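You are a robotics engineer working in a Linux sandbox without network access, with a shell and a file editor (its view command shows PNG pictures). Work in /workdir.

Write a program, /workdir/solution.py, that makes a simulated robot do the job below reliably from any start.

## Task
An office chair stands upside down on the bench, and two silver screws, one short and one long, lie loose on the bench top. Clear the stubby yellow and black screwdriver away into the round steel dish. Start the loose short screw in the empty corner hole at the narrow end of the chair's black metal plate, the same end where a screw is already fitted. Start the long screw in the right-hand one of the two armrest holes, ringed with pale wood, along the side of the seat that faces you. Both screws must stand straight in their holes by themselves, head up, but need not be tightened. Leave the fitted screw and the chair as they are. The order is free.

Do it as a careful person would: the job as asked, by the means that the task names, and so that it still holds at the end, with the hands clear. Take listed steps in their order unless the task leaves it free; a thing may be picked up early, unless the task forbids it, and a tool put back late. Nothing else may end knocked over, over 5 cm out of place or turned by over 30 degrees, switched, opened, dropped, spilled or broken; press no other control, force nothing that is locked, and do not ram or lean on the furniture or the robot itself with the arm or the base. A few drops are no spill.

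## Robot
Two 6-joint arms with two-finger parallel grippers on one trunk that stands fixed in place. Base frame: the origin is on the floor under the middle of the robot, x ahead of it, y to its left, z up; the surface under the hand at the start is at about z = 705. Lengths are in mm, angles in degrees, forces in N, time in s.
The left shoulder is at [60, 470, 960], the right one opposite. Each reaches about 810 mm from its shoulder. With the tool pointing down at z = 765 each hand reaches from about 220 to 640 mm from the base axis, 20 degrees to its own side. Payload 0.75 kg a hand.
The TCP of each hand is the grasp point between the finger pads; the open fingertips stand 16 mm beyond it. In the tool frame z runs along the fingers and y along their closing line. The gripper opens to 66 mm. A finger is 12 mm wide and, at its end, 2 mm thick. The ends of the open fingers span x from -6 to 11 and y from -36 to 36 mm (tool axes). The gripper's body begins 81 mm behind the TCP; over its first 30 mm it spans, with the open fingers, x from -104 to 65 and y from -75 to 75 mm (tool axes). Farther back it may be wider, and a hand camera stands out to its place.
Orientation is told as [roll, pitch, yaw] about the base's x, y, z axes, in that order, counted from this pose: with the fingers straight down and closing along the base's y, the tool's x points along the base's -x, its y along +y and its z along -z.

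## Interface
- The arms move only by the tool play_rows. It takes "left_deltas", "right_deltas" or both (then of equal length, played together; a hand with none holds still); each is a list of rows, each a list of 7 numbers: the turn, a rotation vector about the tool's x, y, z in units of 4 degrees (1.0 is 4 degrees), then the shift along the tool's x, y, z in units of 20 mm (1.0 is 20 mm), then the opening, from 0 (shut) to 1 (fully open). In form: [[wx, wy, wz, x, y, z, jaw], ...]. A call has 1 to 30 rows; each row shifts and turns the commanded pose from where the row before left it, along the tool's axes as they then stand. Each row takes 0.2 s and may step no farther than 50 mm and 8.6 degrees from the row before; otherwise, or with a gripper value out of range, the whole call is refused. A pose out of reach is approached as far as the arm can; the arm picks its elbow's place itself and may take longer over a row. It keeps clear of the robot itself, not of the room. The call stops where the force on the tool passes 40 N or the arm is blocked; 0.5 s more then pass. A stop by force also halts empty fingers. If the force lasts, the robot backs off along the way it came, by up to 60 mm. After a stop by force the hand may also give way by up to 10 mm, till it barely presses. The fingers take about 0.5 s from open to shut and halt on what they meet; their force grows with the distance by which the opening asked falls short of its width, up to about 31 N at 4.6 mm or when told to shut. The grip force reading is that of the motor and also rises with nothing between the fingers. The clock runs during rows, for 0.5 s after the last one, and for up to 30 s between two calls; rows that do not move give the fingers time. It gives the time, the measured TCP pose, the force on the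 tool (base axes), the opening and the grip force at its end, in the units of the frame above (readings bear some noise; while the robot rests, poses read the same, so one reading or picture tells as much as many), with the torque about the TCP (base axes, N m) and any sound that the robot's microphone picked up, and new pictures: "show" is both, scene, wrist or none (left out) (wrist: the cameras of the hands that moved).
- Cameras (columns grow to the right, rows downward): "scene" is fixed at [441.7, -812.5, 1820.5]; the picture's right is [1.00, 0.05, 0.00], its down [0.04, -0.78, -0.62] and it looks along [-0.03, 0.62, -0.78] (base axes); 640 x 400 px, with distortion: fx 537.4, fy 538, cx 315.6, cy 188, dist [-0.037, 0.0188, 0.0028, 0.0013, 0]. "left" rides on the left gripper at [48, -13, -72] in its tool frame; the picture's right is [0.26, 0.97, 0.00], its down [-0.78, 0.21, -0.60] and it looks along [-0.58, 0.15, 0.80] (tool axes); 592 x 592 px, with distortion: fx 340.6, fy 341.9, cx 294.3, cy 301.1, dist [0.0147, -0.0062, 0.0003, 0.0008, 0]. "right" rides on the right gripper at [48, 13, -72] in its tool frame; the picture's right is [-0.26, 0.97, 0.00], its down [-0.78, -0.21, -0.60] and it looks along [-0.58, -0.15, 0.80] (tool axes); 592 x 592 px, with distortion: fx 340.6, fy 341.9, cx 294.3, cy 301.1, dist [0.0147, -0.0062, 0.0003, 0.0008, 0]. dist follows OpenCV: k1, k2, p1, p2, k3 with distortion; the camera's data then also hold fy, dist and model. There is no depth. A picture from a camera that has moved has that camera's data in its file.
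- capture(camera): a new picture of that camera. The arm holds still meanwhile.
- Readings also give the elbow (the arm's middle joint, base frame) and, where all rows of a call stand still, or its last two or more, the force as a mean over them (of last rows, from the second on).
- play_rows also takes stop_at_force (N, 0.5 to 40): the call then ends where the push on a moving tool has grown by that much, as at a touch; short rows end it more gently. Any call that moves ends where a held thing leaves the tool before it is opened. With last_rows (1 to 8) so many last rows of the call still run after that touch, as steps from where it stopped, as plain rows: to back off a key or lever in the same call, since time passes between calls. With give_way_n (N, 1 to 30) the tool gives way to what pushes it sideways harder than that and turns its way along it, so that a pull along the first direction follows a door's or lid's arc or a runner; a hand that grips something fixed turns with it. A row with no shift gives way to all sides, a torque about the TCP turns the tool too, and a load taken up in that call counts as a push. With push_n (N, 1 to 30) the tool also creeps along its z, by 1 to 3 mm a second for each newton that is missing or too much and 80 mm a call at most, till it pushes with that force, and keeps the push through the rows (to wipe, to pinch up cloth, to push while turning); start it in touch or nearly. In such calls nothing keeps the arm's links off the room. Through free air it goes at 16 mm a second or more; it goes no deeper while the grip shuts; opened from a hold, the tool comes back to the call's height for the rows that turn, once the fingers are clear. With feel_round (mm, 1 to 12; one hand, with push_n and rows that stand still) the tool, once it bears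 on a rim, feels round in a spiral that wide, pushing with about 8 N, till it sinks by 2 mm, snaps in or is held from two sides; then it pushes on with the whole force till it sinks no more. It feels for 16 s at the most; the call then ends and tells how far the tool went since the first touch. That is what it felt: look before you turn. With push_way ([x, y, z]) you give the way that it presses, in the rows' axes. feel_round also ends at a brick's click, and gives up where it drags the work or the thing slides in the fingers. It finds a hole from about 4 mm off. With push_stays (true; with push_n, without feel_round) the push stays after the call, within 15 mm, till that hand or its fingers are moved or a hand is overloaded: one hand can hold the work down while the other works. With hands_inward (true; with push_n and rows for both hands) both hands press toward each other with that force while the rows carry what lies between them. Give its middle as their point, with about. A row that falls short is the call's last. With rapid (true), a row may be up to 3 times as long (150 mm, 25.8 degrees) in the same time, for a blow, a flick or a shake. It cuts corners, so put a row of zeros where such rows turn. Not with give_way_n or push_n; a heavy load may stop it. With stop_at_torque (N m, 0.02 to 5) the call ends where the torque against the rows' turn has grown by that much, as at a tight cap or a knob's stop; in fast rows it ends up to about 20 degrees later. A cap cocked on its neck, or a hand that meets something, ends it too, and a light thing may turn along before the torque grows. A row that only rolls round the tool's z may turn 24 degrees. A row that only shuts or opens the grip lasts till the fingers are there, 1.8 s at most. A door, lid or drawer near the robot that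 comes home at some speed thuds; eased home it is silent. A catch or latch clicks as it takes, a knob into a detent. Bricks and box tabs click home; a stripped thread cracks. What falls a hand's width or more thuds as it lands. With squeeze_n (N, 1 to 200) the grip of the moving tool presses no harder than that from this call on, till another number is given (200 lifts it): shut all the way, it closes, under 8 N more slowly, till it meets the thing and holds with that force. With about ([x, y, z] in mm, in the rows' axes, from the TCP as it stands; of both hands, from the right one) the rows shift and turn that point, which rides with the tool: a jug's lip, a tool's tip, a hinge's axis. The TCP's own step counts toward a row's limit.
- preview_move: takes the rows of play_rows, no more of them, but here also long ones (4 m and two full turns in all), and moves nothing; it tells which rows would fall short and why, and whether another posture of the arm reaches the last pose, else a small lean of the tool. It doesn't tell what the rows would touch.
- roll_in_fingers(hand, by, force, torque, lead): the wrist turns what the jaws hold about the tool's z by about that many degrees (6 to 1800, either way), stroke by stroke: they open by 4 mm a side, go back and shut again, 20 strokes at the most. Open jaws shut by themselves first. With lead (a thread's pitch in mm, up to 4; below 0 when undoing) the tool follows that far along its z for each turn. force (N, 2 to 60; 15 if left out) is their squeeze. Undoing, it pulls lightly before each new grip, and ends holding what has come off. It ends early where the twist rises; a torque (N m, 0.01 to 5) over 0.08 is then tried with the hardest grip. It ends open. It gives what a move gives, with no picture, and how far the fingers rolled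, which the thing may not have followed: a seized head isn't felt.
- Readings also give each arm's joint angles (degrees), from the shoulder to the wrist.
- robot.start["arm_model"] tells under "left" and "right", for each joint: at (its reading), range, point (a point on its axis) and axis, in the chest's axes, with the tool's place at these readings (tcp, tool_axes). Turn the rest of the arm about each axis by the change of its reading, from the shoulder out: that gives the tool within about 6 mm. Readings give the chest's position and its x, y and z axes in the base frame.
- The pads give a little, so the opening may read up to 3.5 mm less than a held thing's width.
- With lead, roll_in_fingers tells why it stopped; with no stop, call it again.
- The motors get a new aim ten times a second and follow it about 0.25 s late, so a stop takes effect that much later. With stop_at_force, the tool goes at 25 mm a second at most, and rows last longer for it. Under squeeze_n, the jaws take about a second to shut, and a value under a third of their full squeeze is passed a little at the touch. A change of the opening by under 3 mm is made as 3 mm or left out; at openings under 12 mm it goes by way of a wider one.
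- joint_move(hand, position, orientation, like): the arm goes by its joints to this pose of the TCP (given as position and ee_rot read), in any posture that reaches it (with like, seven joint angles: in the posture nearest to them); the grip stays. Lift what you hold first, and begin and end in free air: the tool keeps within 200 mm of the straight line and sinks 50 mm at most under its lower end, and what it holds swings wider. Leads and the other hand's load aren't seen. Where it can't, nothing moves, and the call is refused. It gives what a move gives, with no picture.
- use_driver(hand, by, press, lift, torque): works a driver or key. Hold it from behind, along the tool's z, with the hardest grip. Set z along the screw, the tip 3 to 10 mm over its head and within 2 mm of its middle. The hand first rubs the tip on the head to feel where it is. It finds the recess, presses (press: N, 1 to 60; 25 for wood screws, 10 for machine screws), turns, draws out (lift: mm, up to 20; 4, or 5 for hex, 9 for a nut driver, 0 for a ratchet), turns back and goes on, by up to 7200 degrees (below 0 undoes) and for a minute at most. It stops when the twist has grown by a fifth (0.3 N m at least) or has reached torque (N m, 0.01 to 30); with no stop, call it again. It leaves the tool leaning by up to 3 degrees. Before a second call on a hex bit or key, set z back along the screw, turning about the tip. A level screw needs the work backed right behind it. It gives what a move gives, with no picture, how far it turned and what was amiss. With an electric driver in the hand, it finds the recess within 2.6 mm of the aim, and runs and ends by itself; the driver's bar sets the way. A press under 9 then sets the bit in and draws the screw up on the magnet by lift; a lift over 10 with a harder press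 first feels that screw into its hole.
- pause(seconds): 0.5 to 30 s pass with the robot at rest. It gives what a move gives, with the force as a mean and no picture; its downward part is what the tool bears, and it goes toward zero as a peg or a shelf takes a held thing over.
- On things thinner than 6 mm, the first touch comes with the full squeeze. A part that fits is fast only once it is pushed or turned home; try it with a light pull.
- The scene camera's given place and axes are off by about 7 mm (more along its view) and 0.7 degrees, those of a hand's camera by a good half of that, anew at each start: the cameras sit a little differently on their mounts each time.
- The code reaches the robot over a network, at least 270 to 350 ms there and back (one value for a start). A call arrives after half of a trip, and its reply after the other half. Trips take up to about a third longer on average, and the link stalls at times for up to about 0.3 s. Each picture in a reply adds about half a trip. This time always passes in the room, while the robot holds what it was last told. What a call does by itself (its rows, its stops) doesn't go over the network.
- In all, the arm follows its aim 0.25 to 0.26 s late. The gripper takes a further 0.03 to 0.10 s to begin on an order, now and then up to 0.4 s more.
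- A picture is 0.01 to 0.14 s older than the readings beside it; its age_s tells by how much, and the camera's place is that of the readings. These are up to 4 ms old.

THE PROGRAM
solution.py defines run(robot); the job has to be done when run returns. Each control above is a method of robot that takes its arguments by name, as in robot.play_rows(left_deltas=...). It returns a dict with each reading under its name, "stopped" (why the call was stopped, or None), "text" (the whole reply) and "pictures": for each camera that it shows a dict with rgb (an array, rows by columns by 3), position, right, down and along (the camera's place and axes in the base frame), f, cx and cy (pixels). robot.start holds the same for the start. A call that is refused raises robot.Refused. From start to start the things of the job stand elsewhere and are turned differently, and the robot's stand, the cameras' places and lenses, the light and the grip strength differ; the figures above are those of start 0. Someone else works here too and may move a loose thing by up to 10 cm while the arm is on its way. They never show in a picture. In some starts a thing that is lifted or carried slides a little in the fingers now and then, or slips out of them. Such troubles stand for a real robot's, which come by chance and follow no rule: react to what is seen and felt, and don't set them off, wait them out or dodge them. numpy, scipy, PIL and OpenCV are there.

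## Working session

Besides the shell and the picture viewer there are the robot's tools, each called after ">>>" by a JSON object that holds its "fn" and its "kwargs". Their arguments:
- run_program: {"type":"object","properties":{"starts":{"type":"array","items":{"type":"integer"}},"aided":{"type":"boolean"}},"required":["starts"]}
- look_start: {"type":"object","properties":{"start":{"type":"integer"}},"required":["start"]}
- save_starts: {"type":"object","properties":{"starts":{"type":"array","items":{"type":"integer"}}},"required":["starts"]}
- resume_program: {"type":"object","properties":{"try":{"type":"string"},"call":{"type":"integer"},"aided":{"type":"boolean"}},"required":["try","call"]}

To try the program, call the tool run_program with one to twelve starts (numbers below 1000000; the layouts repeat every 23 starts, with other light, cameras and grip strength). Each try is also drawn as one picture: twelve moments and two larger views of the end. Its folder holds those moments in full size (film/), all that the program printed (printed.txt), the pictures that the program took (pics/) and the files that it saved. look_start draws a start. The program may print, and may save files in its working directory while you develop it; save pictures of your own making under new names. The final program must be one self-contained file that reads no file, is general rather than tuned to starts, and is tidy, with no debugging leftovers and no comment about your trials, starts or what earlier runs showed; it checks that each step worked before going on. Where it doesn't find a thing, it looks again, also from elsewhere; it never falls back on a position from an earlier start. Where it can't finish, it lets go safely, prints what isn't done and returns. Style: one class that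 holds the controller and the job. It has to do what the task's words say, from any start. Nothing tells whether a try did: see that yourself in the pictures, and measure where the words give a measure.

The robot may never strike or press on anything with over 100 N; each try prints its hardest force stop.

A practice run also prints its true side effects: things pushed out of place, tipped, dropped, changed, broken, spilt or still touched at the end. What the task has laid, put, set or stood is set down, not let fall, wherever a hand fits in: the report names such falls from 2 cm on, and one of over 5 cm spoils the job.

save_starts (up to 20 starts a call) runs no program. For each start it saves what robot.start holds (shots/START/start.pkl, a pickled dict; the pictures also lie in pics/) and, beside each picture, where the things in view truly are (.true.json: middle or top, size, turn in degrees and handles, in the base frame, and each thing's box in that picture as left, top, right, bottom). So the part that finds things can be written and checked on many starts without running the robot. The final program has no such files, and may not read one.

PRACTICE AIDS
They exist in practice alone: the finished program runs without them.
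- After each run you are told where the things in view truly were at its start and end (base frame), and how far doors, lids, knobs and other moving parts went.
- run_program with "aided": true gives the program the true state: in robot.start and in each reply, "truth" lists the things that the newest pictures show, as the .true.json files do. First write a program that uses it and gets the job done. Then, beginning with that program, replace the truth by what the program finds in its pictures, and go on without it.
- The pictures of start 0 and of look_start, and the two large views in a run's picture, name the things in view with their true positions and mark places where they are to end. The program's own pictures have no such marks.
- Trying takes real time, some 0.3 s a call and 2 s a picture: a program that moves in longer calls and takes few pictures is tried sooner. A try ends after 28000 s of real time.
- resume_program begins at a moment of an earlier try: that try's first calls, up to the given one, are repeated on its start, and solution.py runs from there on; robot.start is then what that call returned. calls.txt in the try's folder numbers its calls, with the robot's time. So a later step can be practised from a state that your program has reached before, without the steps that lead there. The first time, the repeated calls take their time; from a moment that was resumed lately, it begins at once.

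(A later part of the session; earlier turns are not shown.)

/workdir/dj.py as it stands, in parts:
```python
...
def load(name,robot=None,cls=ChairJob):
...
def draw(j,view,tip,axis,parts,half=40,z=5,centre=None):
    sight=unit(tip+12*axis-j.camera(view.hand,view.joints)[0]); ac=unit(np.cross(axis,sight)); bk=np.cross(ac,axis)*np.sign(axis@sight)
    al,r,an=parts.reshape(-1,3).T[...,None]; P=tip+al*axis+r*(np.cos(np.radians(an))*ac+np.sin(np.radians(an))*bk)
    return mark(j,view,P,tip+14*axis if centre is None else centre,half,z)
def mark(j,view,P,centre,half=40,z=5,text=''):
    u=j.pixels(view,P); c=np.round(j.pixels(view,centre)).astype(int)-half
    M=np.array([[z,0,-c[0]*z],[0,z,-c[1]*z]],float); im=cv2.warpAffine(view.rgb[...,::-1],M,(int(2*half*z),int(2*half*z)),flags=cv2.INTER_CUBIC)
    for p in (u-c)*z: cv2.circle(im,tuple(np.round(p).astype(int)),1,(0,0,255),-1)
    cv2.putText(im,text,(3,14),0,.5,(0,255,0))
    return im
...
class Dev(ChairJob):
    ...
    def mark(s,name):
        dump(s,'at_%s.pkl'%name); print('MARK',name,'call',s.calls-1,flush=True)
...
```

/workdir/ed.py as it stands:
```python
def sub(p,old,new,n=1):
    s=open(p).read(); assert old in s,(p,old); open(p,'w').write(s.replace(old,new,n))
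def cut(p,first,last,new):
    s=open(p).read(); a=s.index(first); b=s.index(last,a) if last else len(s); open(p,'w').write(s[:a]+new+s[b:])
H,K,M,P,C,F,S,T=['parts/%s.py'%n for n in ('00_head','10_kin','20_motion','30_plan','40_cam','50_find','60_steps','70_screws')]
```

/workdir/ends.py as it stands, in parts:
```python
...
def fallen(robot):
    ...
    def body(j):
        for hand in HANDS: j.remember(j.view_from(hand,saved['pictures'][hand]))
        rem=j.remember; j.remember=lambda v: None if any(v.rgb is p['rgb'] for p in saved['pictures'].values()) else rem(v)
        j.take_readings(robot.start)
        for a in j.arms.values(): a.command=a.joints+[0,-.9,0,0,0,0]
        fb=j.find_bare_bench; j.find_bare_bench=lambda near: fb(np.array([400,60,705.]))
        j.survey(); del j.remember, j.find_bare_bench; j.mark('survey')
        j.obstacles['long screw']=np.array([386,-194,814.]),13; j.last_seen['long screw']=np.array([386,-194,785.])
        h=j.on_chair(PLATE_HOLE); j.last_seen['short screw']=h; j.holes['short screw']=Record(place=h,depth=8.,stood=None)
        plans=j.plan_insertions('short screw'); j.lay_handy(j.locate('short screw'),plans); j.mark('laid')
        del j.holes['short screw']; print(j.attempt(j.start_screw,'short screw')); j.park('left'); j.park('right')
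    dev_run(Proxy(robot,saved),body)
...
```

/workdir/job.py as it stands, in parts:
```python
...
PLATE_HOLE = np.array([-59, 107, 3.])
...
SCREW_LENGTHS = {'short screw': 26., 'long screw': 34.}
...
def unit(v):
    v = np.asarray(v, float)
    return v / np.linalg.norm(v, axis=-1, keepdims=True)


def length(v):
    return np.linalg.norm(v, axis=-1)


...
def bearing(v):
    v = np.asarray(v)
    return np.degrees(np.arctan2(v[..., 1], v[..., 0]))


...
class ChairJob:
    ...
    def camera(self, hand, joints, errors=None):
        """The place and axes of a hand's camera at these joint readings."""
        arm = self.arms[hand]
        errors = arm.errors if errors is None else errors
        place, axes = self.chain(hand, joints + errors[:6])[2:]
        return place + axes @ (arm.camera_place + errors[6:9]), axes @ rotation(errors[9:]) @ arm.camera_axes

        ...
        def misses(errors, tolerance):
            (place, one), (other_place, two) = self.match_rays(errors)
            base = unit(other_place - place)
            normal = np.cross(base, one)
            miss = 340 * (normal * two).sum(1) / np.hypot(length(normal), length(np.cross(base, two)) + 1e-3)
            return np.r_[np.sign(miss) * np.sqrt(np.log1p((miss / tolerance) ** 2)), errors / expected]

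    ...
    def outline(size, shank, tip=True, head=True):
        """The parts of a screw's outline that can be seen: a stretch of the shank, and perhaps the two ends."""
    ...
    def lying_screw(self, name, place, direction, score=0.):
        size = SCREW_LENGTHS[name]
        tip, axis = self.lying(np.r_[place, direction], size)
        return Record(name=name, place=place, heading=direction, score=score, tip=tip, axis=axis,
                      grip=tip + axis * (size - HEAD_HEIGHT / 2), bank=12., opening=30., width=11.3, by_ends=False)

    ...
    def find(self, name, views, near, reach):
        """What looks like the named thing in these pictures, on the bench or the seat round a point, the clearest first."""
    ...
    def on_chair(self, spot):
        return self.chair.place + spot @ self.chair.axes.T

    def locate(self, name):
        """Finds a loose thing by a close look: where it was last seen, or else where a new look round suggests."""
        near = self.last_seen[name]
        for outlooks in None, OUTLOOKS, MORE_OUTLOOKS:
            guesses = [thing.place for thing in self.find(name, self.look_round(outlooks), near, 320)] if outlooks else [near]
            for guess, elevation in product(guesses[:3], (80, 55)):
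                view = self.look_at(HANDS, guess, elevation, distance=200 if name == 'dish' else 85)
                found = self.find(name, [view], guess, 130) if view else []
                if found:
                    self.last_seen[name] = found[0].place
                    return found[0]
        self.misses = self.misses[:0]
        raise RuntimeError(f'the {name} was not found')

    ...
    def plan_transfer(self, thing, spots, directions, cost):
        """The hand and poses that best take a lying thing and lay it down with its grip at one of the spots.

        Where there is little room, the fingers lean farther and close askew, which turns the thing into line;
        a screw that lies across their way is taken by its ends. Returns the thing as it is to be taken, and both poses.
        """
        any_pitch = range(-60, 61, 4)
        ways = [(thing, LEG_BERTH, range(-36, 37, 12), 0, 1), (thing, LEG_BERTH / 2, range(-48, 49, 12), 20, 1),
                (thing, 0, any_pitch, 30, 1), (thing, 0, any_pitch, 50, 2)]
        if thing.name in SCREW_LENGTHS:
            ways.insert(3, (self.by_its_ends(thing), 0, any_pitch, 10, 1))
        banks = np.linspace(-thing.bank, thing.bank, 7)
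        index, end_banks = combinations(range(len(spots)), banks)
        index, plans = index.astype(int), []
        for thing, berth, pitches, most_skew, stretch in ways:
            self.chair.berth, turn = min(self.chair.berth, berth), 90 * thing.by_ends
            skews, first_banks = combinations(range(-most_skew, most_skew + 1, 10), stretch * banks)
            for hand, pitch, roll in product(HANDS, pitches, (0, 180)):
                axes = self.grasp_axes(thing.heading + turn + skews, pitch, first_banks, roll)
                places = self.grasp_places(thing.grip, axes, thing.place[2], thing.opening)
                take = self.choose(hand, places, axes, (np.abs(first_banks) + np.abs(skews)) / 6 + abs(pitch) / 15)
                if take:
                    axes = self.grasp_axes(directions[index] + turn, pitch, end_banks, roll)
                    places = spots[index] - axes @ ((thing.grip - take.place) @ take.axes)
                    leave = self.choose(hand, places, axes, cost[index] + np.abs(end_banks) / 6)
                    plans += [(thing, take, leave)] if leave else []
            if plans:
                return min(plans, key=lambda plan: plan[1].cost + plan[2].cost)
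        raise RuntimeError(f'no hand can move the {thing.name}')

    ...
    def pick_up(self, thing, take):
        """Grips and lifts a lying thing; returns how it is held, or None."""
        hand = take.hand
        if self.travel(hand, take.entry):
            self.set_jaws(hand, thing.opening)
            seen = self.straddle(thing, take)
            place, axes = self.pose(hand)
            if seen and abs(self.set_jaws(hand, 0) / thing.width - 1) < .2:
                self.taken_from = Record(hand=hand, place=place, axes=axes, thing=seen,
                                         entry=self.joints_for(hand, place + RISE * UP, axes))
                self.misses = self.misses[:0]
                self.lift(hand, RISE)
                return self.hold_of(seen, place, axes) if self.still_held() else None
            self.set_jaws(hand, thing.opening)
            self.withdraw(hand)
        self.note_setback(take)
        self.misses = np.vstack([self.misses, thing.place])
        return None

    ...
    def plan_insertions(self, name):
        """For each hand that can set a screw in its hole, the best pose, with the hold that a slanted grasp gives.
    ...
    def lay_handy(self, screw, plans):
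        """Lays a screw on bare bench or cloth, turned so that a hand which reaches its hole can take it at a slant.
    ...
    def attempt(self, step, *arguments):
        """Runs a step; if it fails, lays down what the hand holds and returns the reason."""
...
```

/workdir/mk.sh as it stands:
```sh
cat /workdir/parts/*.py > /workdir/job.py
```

```bash
cd /workdir; head -3 solution.py; for s in 69 97 79; do echo == $s; grep -n "TEST\|STOP\|Error\|Traceback\|travel failed" runs/069_start$s/log.txt | cut -c1-200; done; grep -v "find\|sink" runs/069_start97/log.txt | sed -n 1,80p | cut -c1-220
```

```text
import sys; sys.path.insert(0,'/workdir')
from dj import *
import inspect,textwrap
== 69
8:TEST 0 short screw lean 44 bank 4
19:TEST held 25.4
28:TEST 1 long screw lean 44 bank -0
39:TEST held 32.9
48:TEST 2 short screw lean 48 bank -0
62:TEST held 25.1
71:TEST 3 long screw lean 36 bank -0
82:TEST held 32.9
91:TEST 4 short screw lean 44 bank -0
102:TEST held 25.1
111:TEST 5 long screw lean 44 bank -0
121:  !!STOP stopped in row 5 (left hand): the held thing left the tool; the commanded pose is now the measured one
122:  !!travel failed left [46.5,46.4,78.2,38.1,82.2,-133.1] [46.4,46.4,78.5,38.2,81.7,-132.7]
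125:TEST FAILED
== 97
8:TEST 0 short screw lean 44 bank -4
19:TEST FAILED
23:TEST 1 long screw lean 0 bank 0
34:TEST held 33.0
43:TEST 2 short screw lean 48 bank -0
57:TEST FAILED
61:TEST 3 long screw lean 36 bank 0
72:TEST held 33.0
81:TEST 4 short screw lean 45 bank 12
92:TEST FAILED
96:TEST 5 long screw lean 44 bank -0
107:TEST FAILED
== 79
8:TEST 0 short screw lean 0 bank 0
19:TEST held 24.9
28:TEST 1 long screw lean 44 bank -0
39:TEST held 32.8
48:TEST 2 short screw lean 0 bank 0
59:TEST held 25.2
62:    !!STOP stopped in row 1 (left hand): the force on the tool passed its limit at 40 N (the readings are from after the stop); the commanded pose is now the measured one
69:TEST 3 long screw lean 36 bank -0
80:TEST held 33.0
89:TEST 4 short screw lean nan bank 0
100:TEST held 24.9
109:TEST 5 long screw lean 44 bank -0
123:TEST held 32.8
  calibrate = None @29 0s
survey = None @35 94s
>locate short screw @35
locate = {name=short screw place=[453.8,67.,705.] heading=14.54 score=0.21 tip=[466.2,70.2,708.] axis=[-0.96,-0.25,0.15] grip=[443.3,64.3,711.6] by_ends=False} @38 15s
TEST 0 short screw lean 44 bank -4
>pick_up  @38
  set_jaws[44.00] = 44.00 @40 1s
    see_again = {name=short screw place=[453.1,66.3,705.] heading=14.13 score=0.16 tip=[465.6,69.5,708.] axis=[-0.96,-0.24,0.15] grip=[453.1,66.3,710.] by_ends=True} @42 1s
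    come_down[[452.3,73.9,724.7]] = [453.,72.9,726.1] @67 17s
    see_again = None @68 1s
  straddle = None @68 21s
  set_jaws[44.00] = 43.40 @69 1s
  set_jaws[66.00] = 65.90 @71 1s
pick_up = None @71 29s
TEST FAILED
>locate long screw @71
locate = {name=long screw place=[373.9,31.1,705.] heading=-68.14 score=0.20 tip=[380.2,15.5,708.] axis=[-0.37,0.92,0.11] grip=[368.4,45.,711.6] by_ends=False} @73 5s
TEST 1 long screw lean 0 bank 0
>pick_up  @73
  set_jaws[52.00] = 52.00 @75 1s
    see_again = {name=long screw place=[373.7,31.7,705.] heading=-68.98 score=0.20 tip=[379.8,16.,708.] axis=[-0.36,0.93,0.11] grip=[373.7,31.7,709.9] by_ends=True} @77 1s
    come_down[[370.5,30.5,721.]] = [370.,30.1,721.7] @99 14s
    see_again = {name=long screw place=[374.4,31.9,705.5] heading=-68.21 score=0.15 tip=[380.7,16.2,708.5] axis=[-0.37,0.92,0.11] grip=[374.4,31.9,710.4] by_ends=True} @100 1s
  straddle = {name=long screw place=[374.4,31.9,705.5] heading=-68.21 score=0.15 tip=[380.7,16.2,708.5] axis=[-0.37,0.92,0.11] grip=[374.4,31.9,710.4] by_ends=True} @100 17s
  set_jaws[0] = 33.00 @101 2s
pick_up = {name=long screw grip=[4.8,-0.,11.3] measured=False axis=[-0.16,-0.,-0.99] tip=[9.8,0.,42.9]} @103 26s
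carry = True @105 2s
TEST held 33.0
  come_down[[366.6,77.1,722.1]] = [367.3,76.9,721.8] @126 21s
  set_jaws[46.50] = 46.60 @127 1s
  set_jaws[66.00] = 65.90 @129 1s
lay_down = None @129 24s
>locate short screw @129
locate = {name=short screw place=[453.4,67.,705.] heading=16.47 score=0.17 tip=[465.8,70.6,708.] axis=[-0.95,-0.28,0.15] grip=[443.,63.9,711.6] by_ends=False} @131 3s
TEST 2 short screw lean 48 bank -0
>pick_up  @131
  set_jaws[44.00] = 44.00 @134 1s
    see_again = {name=short screw place=[453.5,66.9,705.] heading=14.12 score=0.19 tip=[466.,70.1,708.] axis=[-0.96,-0.24,0.15] grip=[453.5,66.9,710.] by_ends=True} @136 1s
    come_down[[450.8,73.1,722.8]] = [451.4,73.1,723.8] @162 17s
    see_again = {name=short screw place=[451.8,70.2,706.1] heading=3.84 score=0.10 tip=[464.6,71.1,709.1] axis=[-0.99,-0.07,0.15] grip=[451.8,70.2,711.1] by_ends=True} @163 1s
    come_down[[450.2,76.8,723.9]] = [450.1,76.4,723.8] @184 14s
    see_again = None @185 1s
  straddle = None @185 37s
  set_jaws[44.00] = 43.50 @186 1s
  set_jaws[66.00] = 65.90 @188 1s
pick_up = None @188 45s
TEST FAILED
>locate long screw @188
locate = {name=long screw place=[370.7,77.4,705.] heading=-73.41 score=0.16 tip=[375.5,61.2,708.] axis=[-0.28,0.95,0.11] grip=[366.4,91.7,711.6] by_ends=False} @191 7s
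TEST 3 long screw lean 36 bank 0
>pick_up  @191
  set_jaws[52.00] = 52.00 @194 1s
    see_again = {name=long screw place=[370.4,77.8,705.] heading=-73.11 score=0.17 tip=[375.4,61.6,708.] axis=[-0.29,0.95,0.11] grip=[370.4,77.8,709.9] by_ends=True} @196 1s
    come_down[[366.4,77.3,723.5]] = [366.8,76.,724.5] @212 11s
    see_again = {name=long screw place=[368.6,77.1,706.] heading=-71.81 score=0.09 tip=[373.9,61.1,709.] axis=[-0.31,0.94,0.11] grip=[368.6,77.1,710.9] by_ends=True} @213 1s
  straddle = {name=long screw place=[368.6,77.1,706.] heading=-71.81 score=0.09 tip=[373.9,61.1,709.] axis=[-0.31,0.94,0.11] grip=[368.6,77.1,710.9] by_ends=True} @213 14s
  set_jaws[0] = 33.00 @214 1s
pick_up = {name=long screw grip=[6.6,0.,12.1] measured=False axis=[0.44,0.,-0.9] tip=[-7.6,0.,40.8]} @216 25s
carry = True @218 2s
TEST held 33.0
  come_down[[372.,76.9,724.6]] = [372.7,76.9,724.3] @240 23s
  set_jaws[46.50] = 45.10 @241 2s
  set_jaws[66.00] = 65.90 @243 1s
lay_down = None @243 28s
>locate short screw @243
locate = {name=short screw place=[453.3,67.,705.] heading=14.74 score=0.18 tip=[465.7,70.3,708.] axis=[-0.96,-0.25,0.15] grip=[442.8,64.3,711.6] by_ends=False} @246 9s
TEST 4 short screw lean 45 bank 12
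>pick_up  @246
  set_jaws[44.00] = 44.00 @248 1s
    see_again = {name=short screw place=[454.6,66.3,705.] heading=12.41 score=0.16 tip=[467.1,69.1,708.] axis=[-0.97,-0.21,0.15] grip=[454.6,66.3,710.] by_ends=True} @250 1s
    come_down[[450.7,77.,727.7]] = [451.9,76.8,728.9] @276 23s
    see_again = None @277 1s
  straddle = None @277 28s
  set_jaws[44.00] = 43.80 @278 1s
  set_jaws[66.00] = 65.90 @280 1s
pick_up = None @280 38s
TEST FAILED
>locate long screw @280
locate = {name=long screw place=[376.6,77.6,705.] heading=-66.47 score=0.15 tip=[383.4,62.2,708.] axis=[-0.4,0.91,0.11] grip=[370.7,91.3,711.6] by_ends=False} @283 8s
TEST 5 long screw lean 44 bank -0
```

```bash
cd /workdir && cp job.py /tmp/job_new.py; sed -n 55,68p runs/069_start79/log.txt | cut -c1-220; sed -n 109,128p runs/069_start69/log.txt | cut -c1-220; cat > t124.py <<'E'
from dj import *
j=load('runs/069_start97/state.pkl'); ims=[]
for k in range(len(j.all)):
    v=j.all[k]
    if v.call in (42,68,163,185,277,213) or v.call>295 and v.width<60:
        print(k,v.call,v.hand,v.width); im=v.rgb[140:460,140:460,::-1].copy(); cv2.putText(im,str(v.call),(3,14),0,.5,(0,255,0)); ims.append(im)
ims=ims[:8]
while len(ims)%4: ims.append(ims[0]*0)
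cv2.imwrite('m.png',np.vstack([np.hstack(ims[i:i+4]) for i in range(0,len(ims),4)]))
E
python t124.py
```

```text
  straddle = {name=short screw place=[318.9,69.2,704.2] heading=101.73 score=0.14 tip=[316.3,81.8,707.2] axis=[0.2,-0.97,0.15] grip=[318.9,69.2,709.2] by_ends=True} @203 20s
  set_jaws[0] = 25.20 @204 1s
pick_up = {name=short screw grip=[2.,0.,11.2] measured=False axis=[-0.84,0.,-0.54] tip=[22.2,0.,24.]} @206 28s
carry = True @208 2s
TEST held 25.2
    sink[[324.6,71.1,722.]] = [324.5,72.5,720.3] @235 27s
  come_down[[324.6,71.1,722.]] = [324.5,72.5,720.3] @235 29s
    !!STOP stopped in row 1 (left hand): the force on the tool passed its limit at 40 N (the readings are from after the stop); the commanded pose is now the measured one
  set_jaws[38.50] = 36.70 @236 1s
  set_jaws[66.00] = 65.80 @238 1s
lay_down = None @238 33s
>locate long screw @238
  find[long screw, [<view left 28>]] = [{name=long screw place=[256.9,118.9,705.] heading=-57.43 score=0.36 tip=[266.,104.7,708.] axis=[-0.53,0.84,0.11] grip=[248.9,131.5,711.6] by_ends=False}] @240 0s
locate = {name=long screw place=[256.9,118.9,705.] heading=-57.43 score=0.36 tip=[266.,104.7,708.] axis=[-0.53,0.84,0.11] grip=[248.9,131.5,711.6] by_ends=False} @240 6s
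  find[long screw, [<view left 37>]] = [{name=long screw place=[269.7,51.5,705.] heading=-64.65 score=0.28 tip=[277.,36.2,708.] axis=[-0.43,0.9,0.11] grip=[263.4,64.9,711.6] by_ends=False}] @338 1s
locate = {name=long screw place=[269.7,51.5,705.] heading=-64.65 score=0.28 tip=[277.,36.2,708.] axis=[-0.43,0.9,0.11] grip=[263.4,64.9,711.6] by_ends=False} @338 6s
TEST 5 long screw lean 44 bank -0
>pick_up  @338
  set_jaws[52.00] = 52.10 @340 1s
    see_again = {name=long screw place=[267.7,50.2,705.] heading=-66.44 score=0.27 tip=[274.5,34.8,708.] axis=[-0.4,0.91,0.11] grip=[267.7,50.2,709.9] by_ends=True} @342 2s
      sink[[272.5,53.7,723.1]] = [273.3,53.6,724.4] @363 18s
    come_down[[272.5,53.7,723.1]] = [273.3,53.6,724.4] @363 19s
    see_again = {name=long screw place=[267.4,49.6,706.2] heading=-66.63 score=0.17 tip=[274.1,34.1,709.3] axis=[-0.39,0.91,0.11] grip=[267.4,49.6,711.2] by_ends=True} @364 1s
  straddle = {name=long screw place=[267.4,49.6,706.2] heading=-66.63 score=0.17 tip=[274.1,34.1,709.3] axis=[-0.39,0.91,0.11] grip=[267.4,49.6,711.2] by_ends=True} @364 24s
  set_jaws[0] = 33.20 @365 2s
pick_up = {name=long screw grip=[4.1,-0.,14.5] measured=False axis=[0.33,-0.,-0.94] tip=[-6.5,0.,44.7]} @367 36s
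  !!STOP stopped in row 5 (left hand): the held thing left the tool; the commanded pose is now the measured one
  !!travel failed left [46.5,46.4,78.2,38.1,82.2,-133.1] [46.4,46.4,78.5,38.2,81.7,-132.7]
  set_jaws[66.00] = 65.60 @371 1s
carry = False @371 6s
TEST FAILED
17 42 left 44.0
18 68 left 43.4
25 163 left 43.7
26 185 left 43.5
29 213 left 51.8
33 277 left 43.5
36 305 left 52.3
```

View /workdir/m.png

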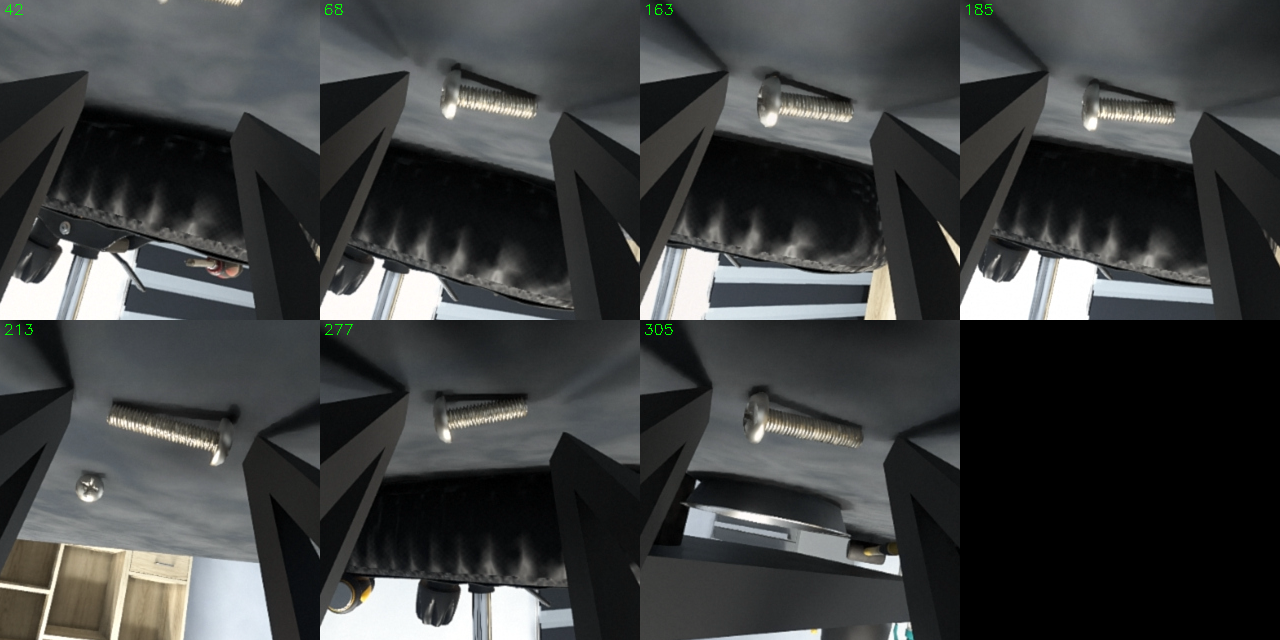

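>>> {"fn": "resume_program", "kwargs": {"try": "067_start212", "call": 2539}}

```text
start 212: the program ran to its end; ended at 4427 s after 88 calls; force stops 1, the hardest at 42 N; side effects: none; picture: runs/070_start212/film.png
truly, at the start (base frame, mm): stubby screwdriver middle [396.0, -191.0, 801.0], turned -62.0 degrees; screw dish middle [223.0, -42.0, 718.0], turned 61.0 degrees; short screw middle [447.0, 74.0, 710.0], turned -45.0 degrees; near left plate hole top [581.0, -184.0, 780.0], turned -147.0 degrees; long screw middle [368.0, 37.0, 710.0], turned -135.0 degrees; near right armrest hole top [385.0, -194.0, 780.0], turned -147.0 degrees; castor socket middle [260.0, -391.0, 1135.0], turned to 0.0 degrees (shut 0.0, open 360.0); castor middle [358.0, -66.0, 1167.0], turned -149.0 degrees; gas lift middle [547.0, -302.0, 1061.0], slid to -0.0 (shut -100.0, open 0.0); five-star base middle [547.0, -302.0, 1120.0], turned to -1.6 degrees (shut 0.0, open 360.0); tension knob middle [494.0, -354.0, 852.0], turned to 360.0 degrees (shut 0.0, open 1440.0); tilt housing middle [542.0, -307.0, 840.0], turned to -0.0 degrees (shut 0.0, open 12.0); tilt mechanism middle [551.0, -297.0, 803.0], turned -135.0 degrees; height lever middle [633.0, -353.0, 845.0], turned to -0.0 degrees (shut 0.0, open 12.0); chair seat middle [569.0, -305.0, 745.0], turned -147.0 degrees; castor middle [711.0, -71.0, 1167.0], turned -150.0 degrees
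truly, at the end (base frame, mm): stubby screwdriver middle [207.0, -10.0, 730.0], turned -68.0 degrees; screw dish middle [225.0, -38.0, 718.0], turned 60.0 degrees; short screw middle [571.0, -177.0, 791.0], turned -128.0 degrees; near left plate hole top [581.0, -184.0, 780.0], turned -147.0 degrees; long screw middle [386.0, -195.0, 797.0], turned 5.0 degrees; near right armrest hole top [386.0, -194.0, 780.0], turned -147.0 degrees; castor socket middle [260.0, -390.0, 1134.0], turned to 0.0 degrees (shut 0.0, open 360.0); castor middle [359.0, -66.0, 1166.0], turned -149.0 degrees; tension knob middle [494.0, -354.0, 852.0], turned to 360.0 degrees (shut 0.0, open 1440.0); lint roller middle [116.0, -641.0, 731.0], turned -131.0 degrees; gas lift middle [547.0, -302.0, 1060.0], slid to -0.7 (shut -100.0, open 0.0); five-star base middle [547.0, -302.0, 1120.0], turned to -1.6 degrees (shut 0.0, open 360.0)
truly, parts that move: castor socket turns from 0 (shut) to 360 (open) degrees: 0 at the start, 0 to 0 on the way, 0 at the end; gas lift slides from -100 (shut) to 0 (open) mm: -0 at the start, -0.7 to -0 on the way, -0.7 at the end; five-star base turns from 0 (shut) to 360 (open) degrees: -1.6 at the start, -1.6 to -1.6 on the way, -1.6 at the end; tension knob turns from 0 (shut) to 1440 (open) degrees: 360 at the start, 360 to 360 on the way, 360 at the end; tilt housing turns from 0 (shut) to 12 (open) degrees: -0 at the start, -0 to -0 on the way, -0 at the end; height lever turns from 0 (shut) to 12 (open) degrees: -0 at the start, -0 to -0 on the way, -0 at the end
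190 s
```

```bash
cd /workdir; cat runs/070_start212/printed.txt; cut -c1-240 runs/070_start212/log.txt | tail -70; ls runs/070_start212
```

```text
190 s
  calibrate = None @30 0s
  find_dish = [{name=dish place=[230.,-40.,705.] score=0.35}] @38 1s
  find[screwdriver, [<view left 0>, <view right 1>, <view left 4>, <view left 5>,..]] = [] @38 1s
survey = None @38 84s
MARK survey call 38
plan_insertions = [{hand=right place=[578.7,-190.7,813.4] cost=6.32 entry=[42.7,57.1,45.2,-47.7,83.6,100.9] grip=[2.4,-0.,11.3] berth=9.00}] @38 0s
>locate short screw @38
  find[short screw, [<view right 18>]] = [{name=short screw place=[576.,-187.1,785.] heading=-147.07 score=0.15 tip=[565.2,-194.,788.] axis=[0.83,0.54,0.15] grip=[585.1,-181.1,791.6] by_ends=False}, {name=short screw place=[599.4,-232.3,785
locate = {name=short screw place=[576.,-187.1,785.] heading=-147.07 score=0.15 tip=[565.2,-194.,788.] axis=[0.83,0.54,0.15] grip=[585.1,-181.1,791.6] by_ends=False} @41 13s
>lay_handy  @41
  plan_transfer = [{name=short screw place=[576.,-187.1,785.] heading=-147.07 score=0.15 tip=[565.2,-194.,788.] axis=[0.83,0.54,0.15] grip=[576.,-187.1,790.] by_ends=True}, {hand=right place=[569.1,-180.7,806.3] cost=8.13 entry=[43.4,54.5,4
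  >pick_up  @41
    set_jaws[44.00] = 43.90 @44 1s
      see_again = {name=short screw place=[576.6,-193.7,785.] heading=-158.78 score=0.08 tip=[564.6,-198.3,788.] axis=[0.92,0.36,0.15] grip=[576.6,-193.7,790.] by_ends=True} @46 1s
        sink[[571.2,-186.,806.3]] = [572.8,-185.7,817.] @52 4s
      come_down[[571.2,-186.,806.3]] = [572.8,-185.7,817.] @52 5s
      see_again = None @53 1s
    straddle = None @53 8s
    set_jaws[44.00] = 43.90 @54 1s
    set_jaws[66.00] = 66.00 @56 1s
  pick_up = None @56 19s
lay_handy = None @56 21s
MARK laid call 56
>start_screw short screw @56
  >locate_hole short screw @56
    find_hole[<view right 21>] = {way=[0.46,-0.68,-0.57] place=[590.8,-205.5,788.] score=1.26} @58 0s
    find_hole[<view right 22>] = {way=[0.67,-0.55,-0.5] place=[597.8,-203.3,788.] score=1.11} @60 0s
    find_hole[<view right 23>] = {way=[0.74,0.11,-0.66] place=[562.4,-198.1,788.] score=1.12} @62 0s
    find_hole[<view right 24>] = {way=[0.8,-0.21,-0.56] place=[597.6,-196.1,788.] score=1.13} @64 0s
    find_hole[<view right 25>] = {way=[0.44,-0.67,-0.59] place=[589.6,-204.3,788.] score=1.35} @66 0s
    find_hole[<view right 26>] = {way=[0.42,-0.64,-0.64] place=[588.8,-203.1,788.] score=1.37} @68 0s
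    find_hole[<view right 27>] = {way=[0.75,0.41,-0.51] place=[565.4,-195.9,788.] score=1.23} @71 0s
    find_hole[<view right 28>] = {way=[0.45,-0.67,-0.59] place=[590.,-204.9,788.] score=1.36} @74 0s
    find_hole[<view right 29>] = {way=[0.53,-0.53,-0.67] place=[590.8,-200.7,788.] score=1.53} @77 0s
    find_hole[<view right 30>] = {way=[0.56,0.13,-0.82] place=[581.,-174.7,788.] score=1.13} @79 0s
    find_hole[<view right 31>] = None @81 0s
    find_hole[<view right 32>] = {way=[0.41,-0.63,-0.66] place=[588.2,-202.3,788.] score=1.42} @83 0s
    find_hole[<view right 33>] = {way=[0.43,-0.66,-0.62] place=[589.2,-203.7,788.] score=1.35} @86 0s
    find_hole[<view right 34>] = None @88 0s
ATTEMPT ('short screw',) the hole for the short screw was not found
MARK c88 call 88
the hole for the short screw was not found
at_c88.pkl
at_laid.pkl
at_survey.pkl
calls.txt
film
film.png
log.txt
pics
printed.txt
solution.py
state.pkl
```

```bash
cd /workdir && cp -r parts parts_v70 && cp runs/067_start210/solution.py solution.py && cat parts_v67/*.py | cmp - solution.py && echo "restored tested version" && cat > t125.py <<'E'
from dj import *
j=load('runs/070_start212/state.pkl'); ims=[]
for k in (18,19,20):
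    v=j.all[k]; print(k,v.call,v.hand,v.width)
    s=j.lying_screw('short screw',np.array([576,-187.1,785.]),-147.07)
    ims.append(draw(j,v,s.tip,s.axis,j.outline(26,(1.5,19)),half=130,z=2))
cv2.imwrite('m.png',np.hstack(ims)); print(j.chair.place,j.chair.heading,j.on_chair(PLATE_HOLE))
E
python t125.py
```

```text
restored tested version
18 41 right 66.0
19 46 right 43.9
20 53 right 43.9
[ 545. -312.  785.] -47 [ 583.02 -195.88  788.  ]
```

View /workdir/m.png

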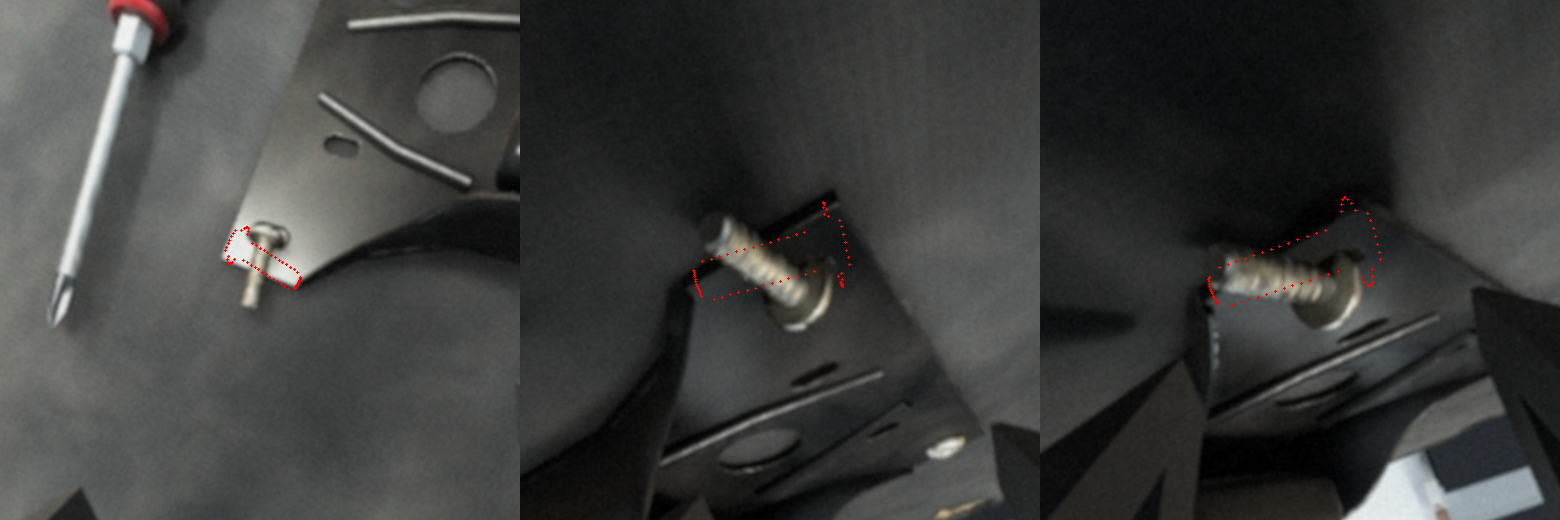

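>>> {"fn": "save_starts", "kwargs": {"starts": [212]}}

```text
shots/212: start.pkl, pics/000_scene.true.json, pics/000_right.true.json, pics/000_left.true.json
```

```bash
cd /workdir && cat > t126.py <<'E'
from dj import *
j=load('runs/070_start212/state.pkl'); j.misses=j.misses[:0]
near=j.on_chair(PLATE_HOLE); print(j.last_seen)
V={k:j.all[k] for k in range(18,35)}
def show(ks):
    t=time.time(); f=j.find('short screw',[V[k] for k in ks],near,130)
    e=[j.camera('right',V[k].joints)[0]-near for k in ks]
    print(ks,['az %.0f el %.0f d %.0f'%(bearing(-x),np.degrees(np.arcsin(unit(x)[2])),length(x)) for x in e],[(s.place.round(),round(s.heading),round(s.score,2)) for s in f[:3]],'%.0fs'%(time.time()-t),flush=True)
for k in V: show([k])
for k in range(21,35): show([18,k])
E
python t126.py
```

```text
{'dish': array([230., -40., 705.]), 'screwdriver': array([ 272.5, -156. ,  705. ]), 'short screw': array([ 575.96, -187.05,  785.  ]), 'long screw': array([ 386., -194.,  785.])}
[18] ['az -5 el 63 d 247'] [(array([ 576., -187.,  785.]), -147, np.float32(0.15)), (array([ 599., -232.,  785.]), -139, np.float32(0.16)), (array([ 640., -153.,  785.]), 316, np.float32(0.14))] 2s
[19] ['az -60 el 33 d 133'] [(array([ 575., -189.,  785.]), 144, np.float32(0.23))] 1s
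[20] ['az -70 el 23 d 114'] [] 1s
[21] ['az -56 el 37 d 169'] [(array([ 580., -192.,  785.]), 316, np.float32(0.19))] 1s
[22] ['az -41 el 33 d 174'] [(array([ 581., -191.,  785.]), 143, np.float32(0.17))] 1s
[23] ['az 8 el 38 d 209'] [(array([ 579., -184.,  785.]), 131, np.float32(0.29)), (array([ 633., -256.,  785.]), 61, np.float32(0.19))] 1s
[24] ['az -16 el 36 d 206'] [(array([ 580., -188.,  785.]), 140, np.float32(0.23)), (array([ 632., -258.,  785.]), 71, np.float32(0.16))] 1s
[25] ['az -57 el 38 d 171'] [(array([ 578., -190.,  785.]), 146, np.float32(0.21))] 1s
[26] ['az -57 el 42 d 180'] [(array([ 578., -190.,  785.]), 144, np.float32(0.21))] 0s
[27] ['az 27 el 29 d 256'] [(array([ 584., -179.,  785.]), 132, np.float32(0.22))] 1s
[28] ['az -57 el 38 d 171'] [(array([ 580., -192.,  785.]), -47, np.float32(0.19))] 0s
[29] ['az -46 el 43 d 207'] [(array([ 578., -189.,  785.]), 143, np.float32(0.23))] 1s
[30] ['az 5 el 55 d 264'] [(array([ 619., -130.,  785.]), 126, np.float32(0.21)), (array([ 587., -240.,  785.]), -134, np.float32(0.13))] 1s
[31] ['az -8 el 44 d 171'] [(array([ 578., -186.,  785.]), 316, np.float32(0.23)), (array([ 632., -257.,  785.]), 248, np.float32(0.13))] 1s
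[32] ['az -57 el 43 d 209'] [(array([ 577., -189.,  785.]), 143, np.float32(0.22))] 1s
[33] ['az -57 el 40 d 175'] [(array([ 578., -190.,  785.]), 144, np.float32(0.21))] 1s
[34] ['az 19 el 48 d 262'] [(array([ 577., -184.,  785.]), 133, np.float32(0.36)), (array([ 644., -145.,  785.]), 313, np.float32(0.16)), (array([ 631., -256.,  785.]), 245, np.float32(0.14))] 1s
[18, 21] ['az -5 el 63 d 247', 'az -56 el 37 d 169'] [(array([ 582., -197.,  778.]), 140, np.float32(0.17))] 2s
[18, 22] ['az -5 el 63 d 247', 'az -41 el 33 d 174'] [(array([ 574., -185.,  789.]), 143, np.float32(0.19))] 2s
[18, 23] ['az -5 el 63 d 247', 'az 8 el 38 d 209'] [(array([ 572., -186.,  790.]), 329, np.float32(0.16))] 3s
[18, 24] ['az -5 el 63 d 247', 'az -16 el 36 d 206'] [(array([ 629., -256.,  787.]), 70, np.float32(0.16)), (array([ 591., -239.,  786.]), 54, np.float32(0.1))] 2s
[18, 25] ['az -5 el 63 d 247', 'az -57 el 38 d 171'] [(array([ 574., -185.,  788.]), 143, np.float32(0.16)), (array([ 597., -237.,  783.]), 50, np.float32(0.11))] 2s
[18, 26] ['az -5 el 63 d 247', 'az -57 el 42 d 180'] [(array([ 580., -195.,  779.]), 142, np.float32(0.14))] 2s
[18, 27] ['az -5 el 63 d 247', 'az 27 el 29 d 256'] [(array([ 584., -180.,  785.]), 128, np.float32(0.12))] 2s
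[18, 28] ['az -5 el 63 d 247', 'az -57 el 38 d 171'] [] 2s
[18, 29] ['az -5 el 63 d 247', 'az -46 el 43 d 207'] [] 2s
[18, 30] ['az -5 el 63 d 247', 'az 5 el 55 d 264'] [(array([ 573., -186.,  792.]), 132, np.float32(0.17)), (array([ 587., -240.,  785.]), -134, np.float32(0.14))] 3s
[18, 31] ['az -5 el 63 d 247', 'az -8 el 44 d 171'] [(array([ 575., -185.,  787.]), 144, np.float32(0.19))] 2s
[18, 32] ['az -5 el 63 d 247', 'az -57 el 43 d 209'] [(array([ 578., -191.,  782.]), 140, np.float32(0.14))] 2s
[18, 33] ['az -5 el 63 d 247', 'az -57 el 40 d 175'] [(array([ 574., -185.,  788.]), 142, np.float32(0.15))] 2s
[18, 34] ['az -5 el 63 d 247', 'az 19 el 48 d 262'] [(array([ 572., -186.,  791.]), 134, np.float32(0.24)), (array([ 629., -255.,  786.]), 62, np.float32(0.15))] 2s
```

```bash
cd /workdir && cat > e4.py <<'E'
from ed import *
sub(S,'''        """Finds a loose thing by a close look: where it was last seen, or else where a new look round suggests."""
        near = self.last_seen[name]
''','''        """Finds a loose thing by a close look: where it was last seen, or else where a new look round suggests.

        As a glint may pass for a screw, a screw is looked at from another height after each grasp that came to nothing.
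        """
        near = self.last_seen[name]
        elevations = np.roll((80, 55, 40), len(self.misses)) if name in SCREW_LENGTHS else (80, 55)
''')
sub(S,"product(guesses[:3], (80, 55))","product(guesses[:3], elevations)")
sub(S,"""        raise RuntimeError(f'no hand can move the {thing.name}')""","""        self.misses = np.vstack([self.misses, thing.place])
        raise RuntimeError(f'no hand can move the {thing.name}')""")
sub('ends.py',"""        plans=j.plan_insertions('short screw'); j.lay_handy(j.locate('short screw'),plans); j.mark('laid')
""","""        for k in range(9):
            plans=j.plan_insertions('short screw')
            try: screw=j.locate('short screw')
            except RuntimeError: continue
            if screw.place[2]<750: break
            j.attempt(j.lay_handy,screw,plans)
        else: return
        j.mark('laid')
""")
E
python e4.py && sh mk.sh && awk 'length>128' job.py; cp ends.py solution.py
```

```text
(no output)
```

>>> {"fn": "resume_program", "kwargs": {"try": "067_start212", "call": 2539}}

```text
start 212: the program ran to its end; ended at 4772 s after 337 calls; force stops 1, the hardest at 42 N; side effects: none; picture: runs/072_start212/film.png
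truly, at the start (base frame, mm): stubby screwdriver middle [396.0, -191.0, 801.0], turned -62.0 degrees; screw dish middle [223.0, -42.0, 718.0], turned 61.0 degrees; short screw middle [447.0, 74.0, 710.0], turned -45.0 degrees; near left plate hole top [581.0, -184.0, 780.0], turned -147.0 degrees; long screw middle [368.0, 37.0, 710.0], turned -135.0 degrees; near right armrest hole top [385.0, -194.0, 780.0], turned -147.0 degrees; castor socket middle [260.0, -391.0, 1135.0], turned to 0.0 degrees (shut 0.0, open 360.0); castor middle [358.0, -66.0, 1167.0], turned -149.0 degrees; gas lift middle [547.0, -302.0, 1061.0], slid to -0.0 (shut -100.0, open 0.0); five-star base middle [547.0, -302.0, 1120.0], turned to -1.6 degrees (shut 0.0, open 360.0); tension knob middle [494.0, -354.0, 852.0], turned to 360.0 degrees (shut 0.0, open 1440.0); tilt housing middle [542.0, -307.0, 840.0], turned to -0.0 degrees (shut 0.0, open 12.0); tilt mechanism middle [551.0, -297.0, 803.0], turned -135.0 degrees; height lever middle [633.0, -353.0, 845.0], turned to -0.0 degrees (shut 0.0, open 12.0); chair seat middle [569.0, -305.0, 745.0], turned -147.0 degrees; castor middle [711.0, -71.0, 1167.0], turned -150.0 degrees
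truly, at the end (base frame, mm): screw dish middle [225.0, -38.0, 718.0], turned 60.0 degrees; short screw middle [571.0, -177.0, 791.0], turned -128.0 degrees; near left plate hole top [581.0, -184.0, 780.0], turned -147.0 degrees; long screw middle [386.0, -195.0, 797.0], turned 4.0 degrees; near right armrest hole top [386.0, -194.0, 780.0], turned -147.0 degrees; red screwdriver middle [667.0, -177.0, 801.0], turned 147.0 degrees; short screw middle [664.0, -268.0, 779.0], turned -127.0 degrees; tilt housing middle [542.0, -307.0, 840.0], turned to -0.0 degrees (shut 0.0, open 12.0); height lever middle [633.0, -353.0, 845.0], turned to -0.0 degrees (shut 0.0, open 12.0); tilt mechanism middle [551.0, -297.0, 803.0], turned -135.0 degrees; chair seat middle [569.0, -305.0, 745.0], turned -147.0 degrees; gas lift middle [547.0, -302.0, 1060.0], slid to -0.9 (shut -100.0, open 0.0); tension knob middle [494.0, -354.0, 852.0], turned to 360.0 degrees (shut 0.0, open 1440.0); five-star base middle [547.0, -302.0, 1120.0], turned to -1.6 degrees (shut 0.0, open 360.0); castor middle [711.0, -71.0, 1166.0], turned -150.0 degrees; castor socket middle [831.0, -399.0, 1134.0], turned to -0.5 degrees (shut 0.0, open 360.0)
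truly, parts that move: castor socket turns from 0 (shut) to 360 (open) degrees: 0 at the start, -0.5 to 0 on the way, -0.5 at the end; gas lift slides from -100 (shut) to 0 (open) mm: -0 at the start, -0.9 to -0 on the way, -0.9 at the end; five-star base turns from 0 (shut) to 360 (open) degrees: -1.6 at the start, -1.6 to -1.6 on the way, -1.6 at the end; tension knob turns from 0 (shut) to 1440 (open) degrees: 360 at the start, 360 to 360 on the way, 360 at the end; tilt housing turns from 0 (shut) to 12 (open) degrees: -0 at the start, -0 to -0 on the way, -0 at the end; height lever turns from 0 (shut) to 12 (open) degrees: -0 at the start, -0 to -0 on the way, -0 at the end
693 s
```

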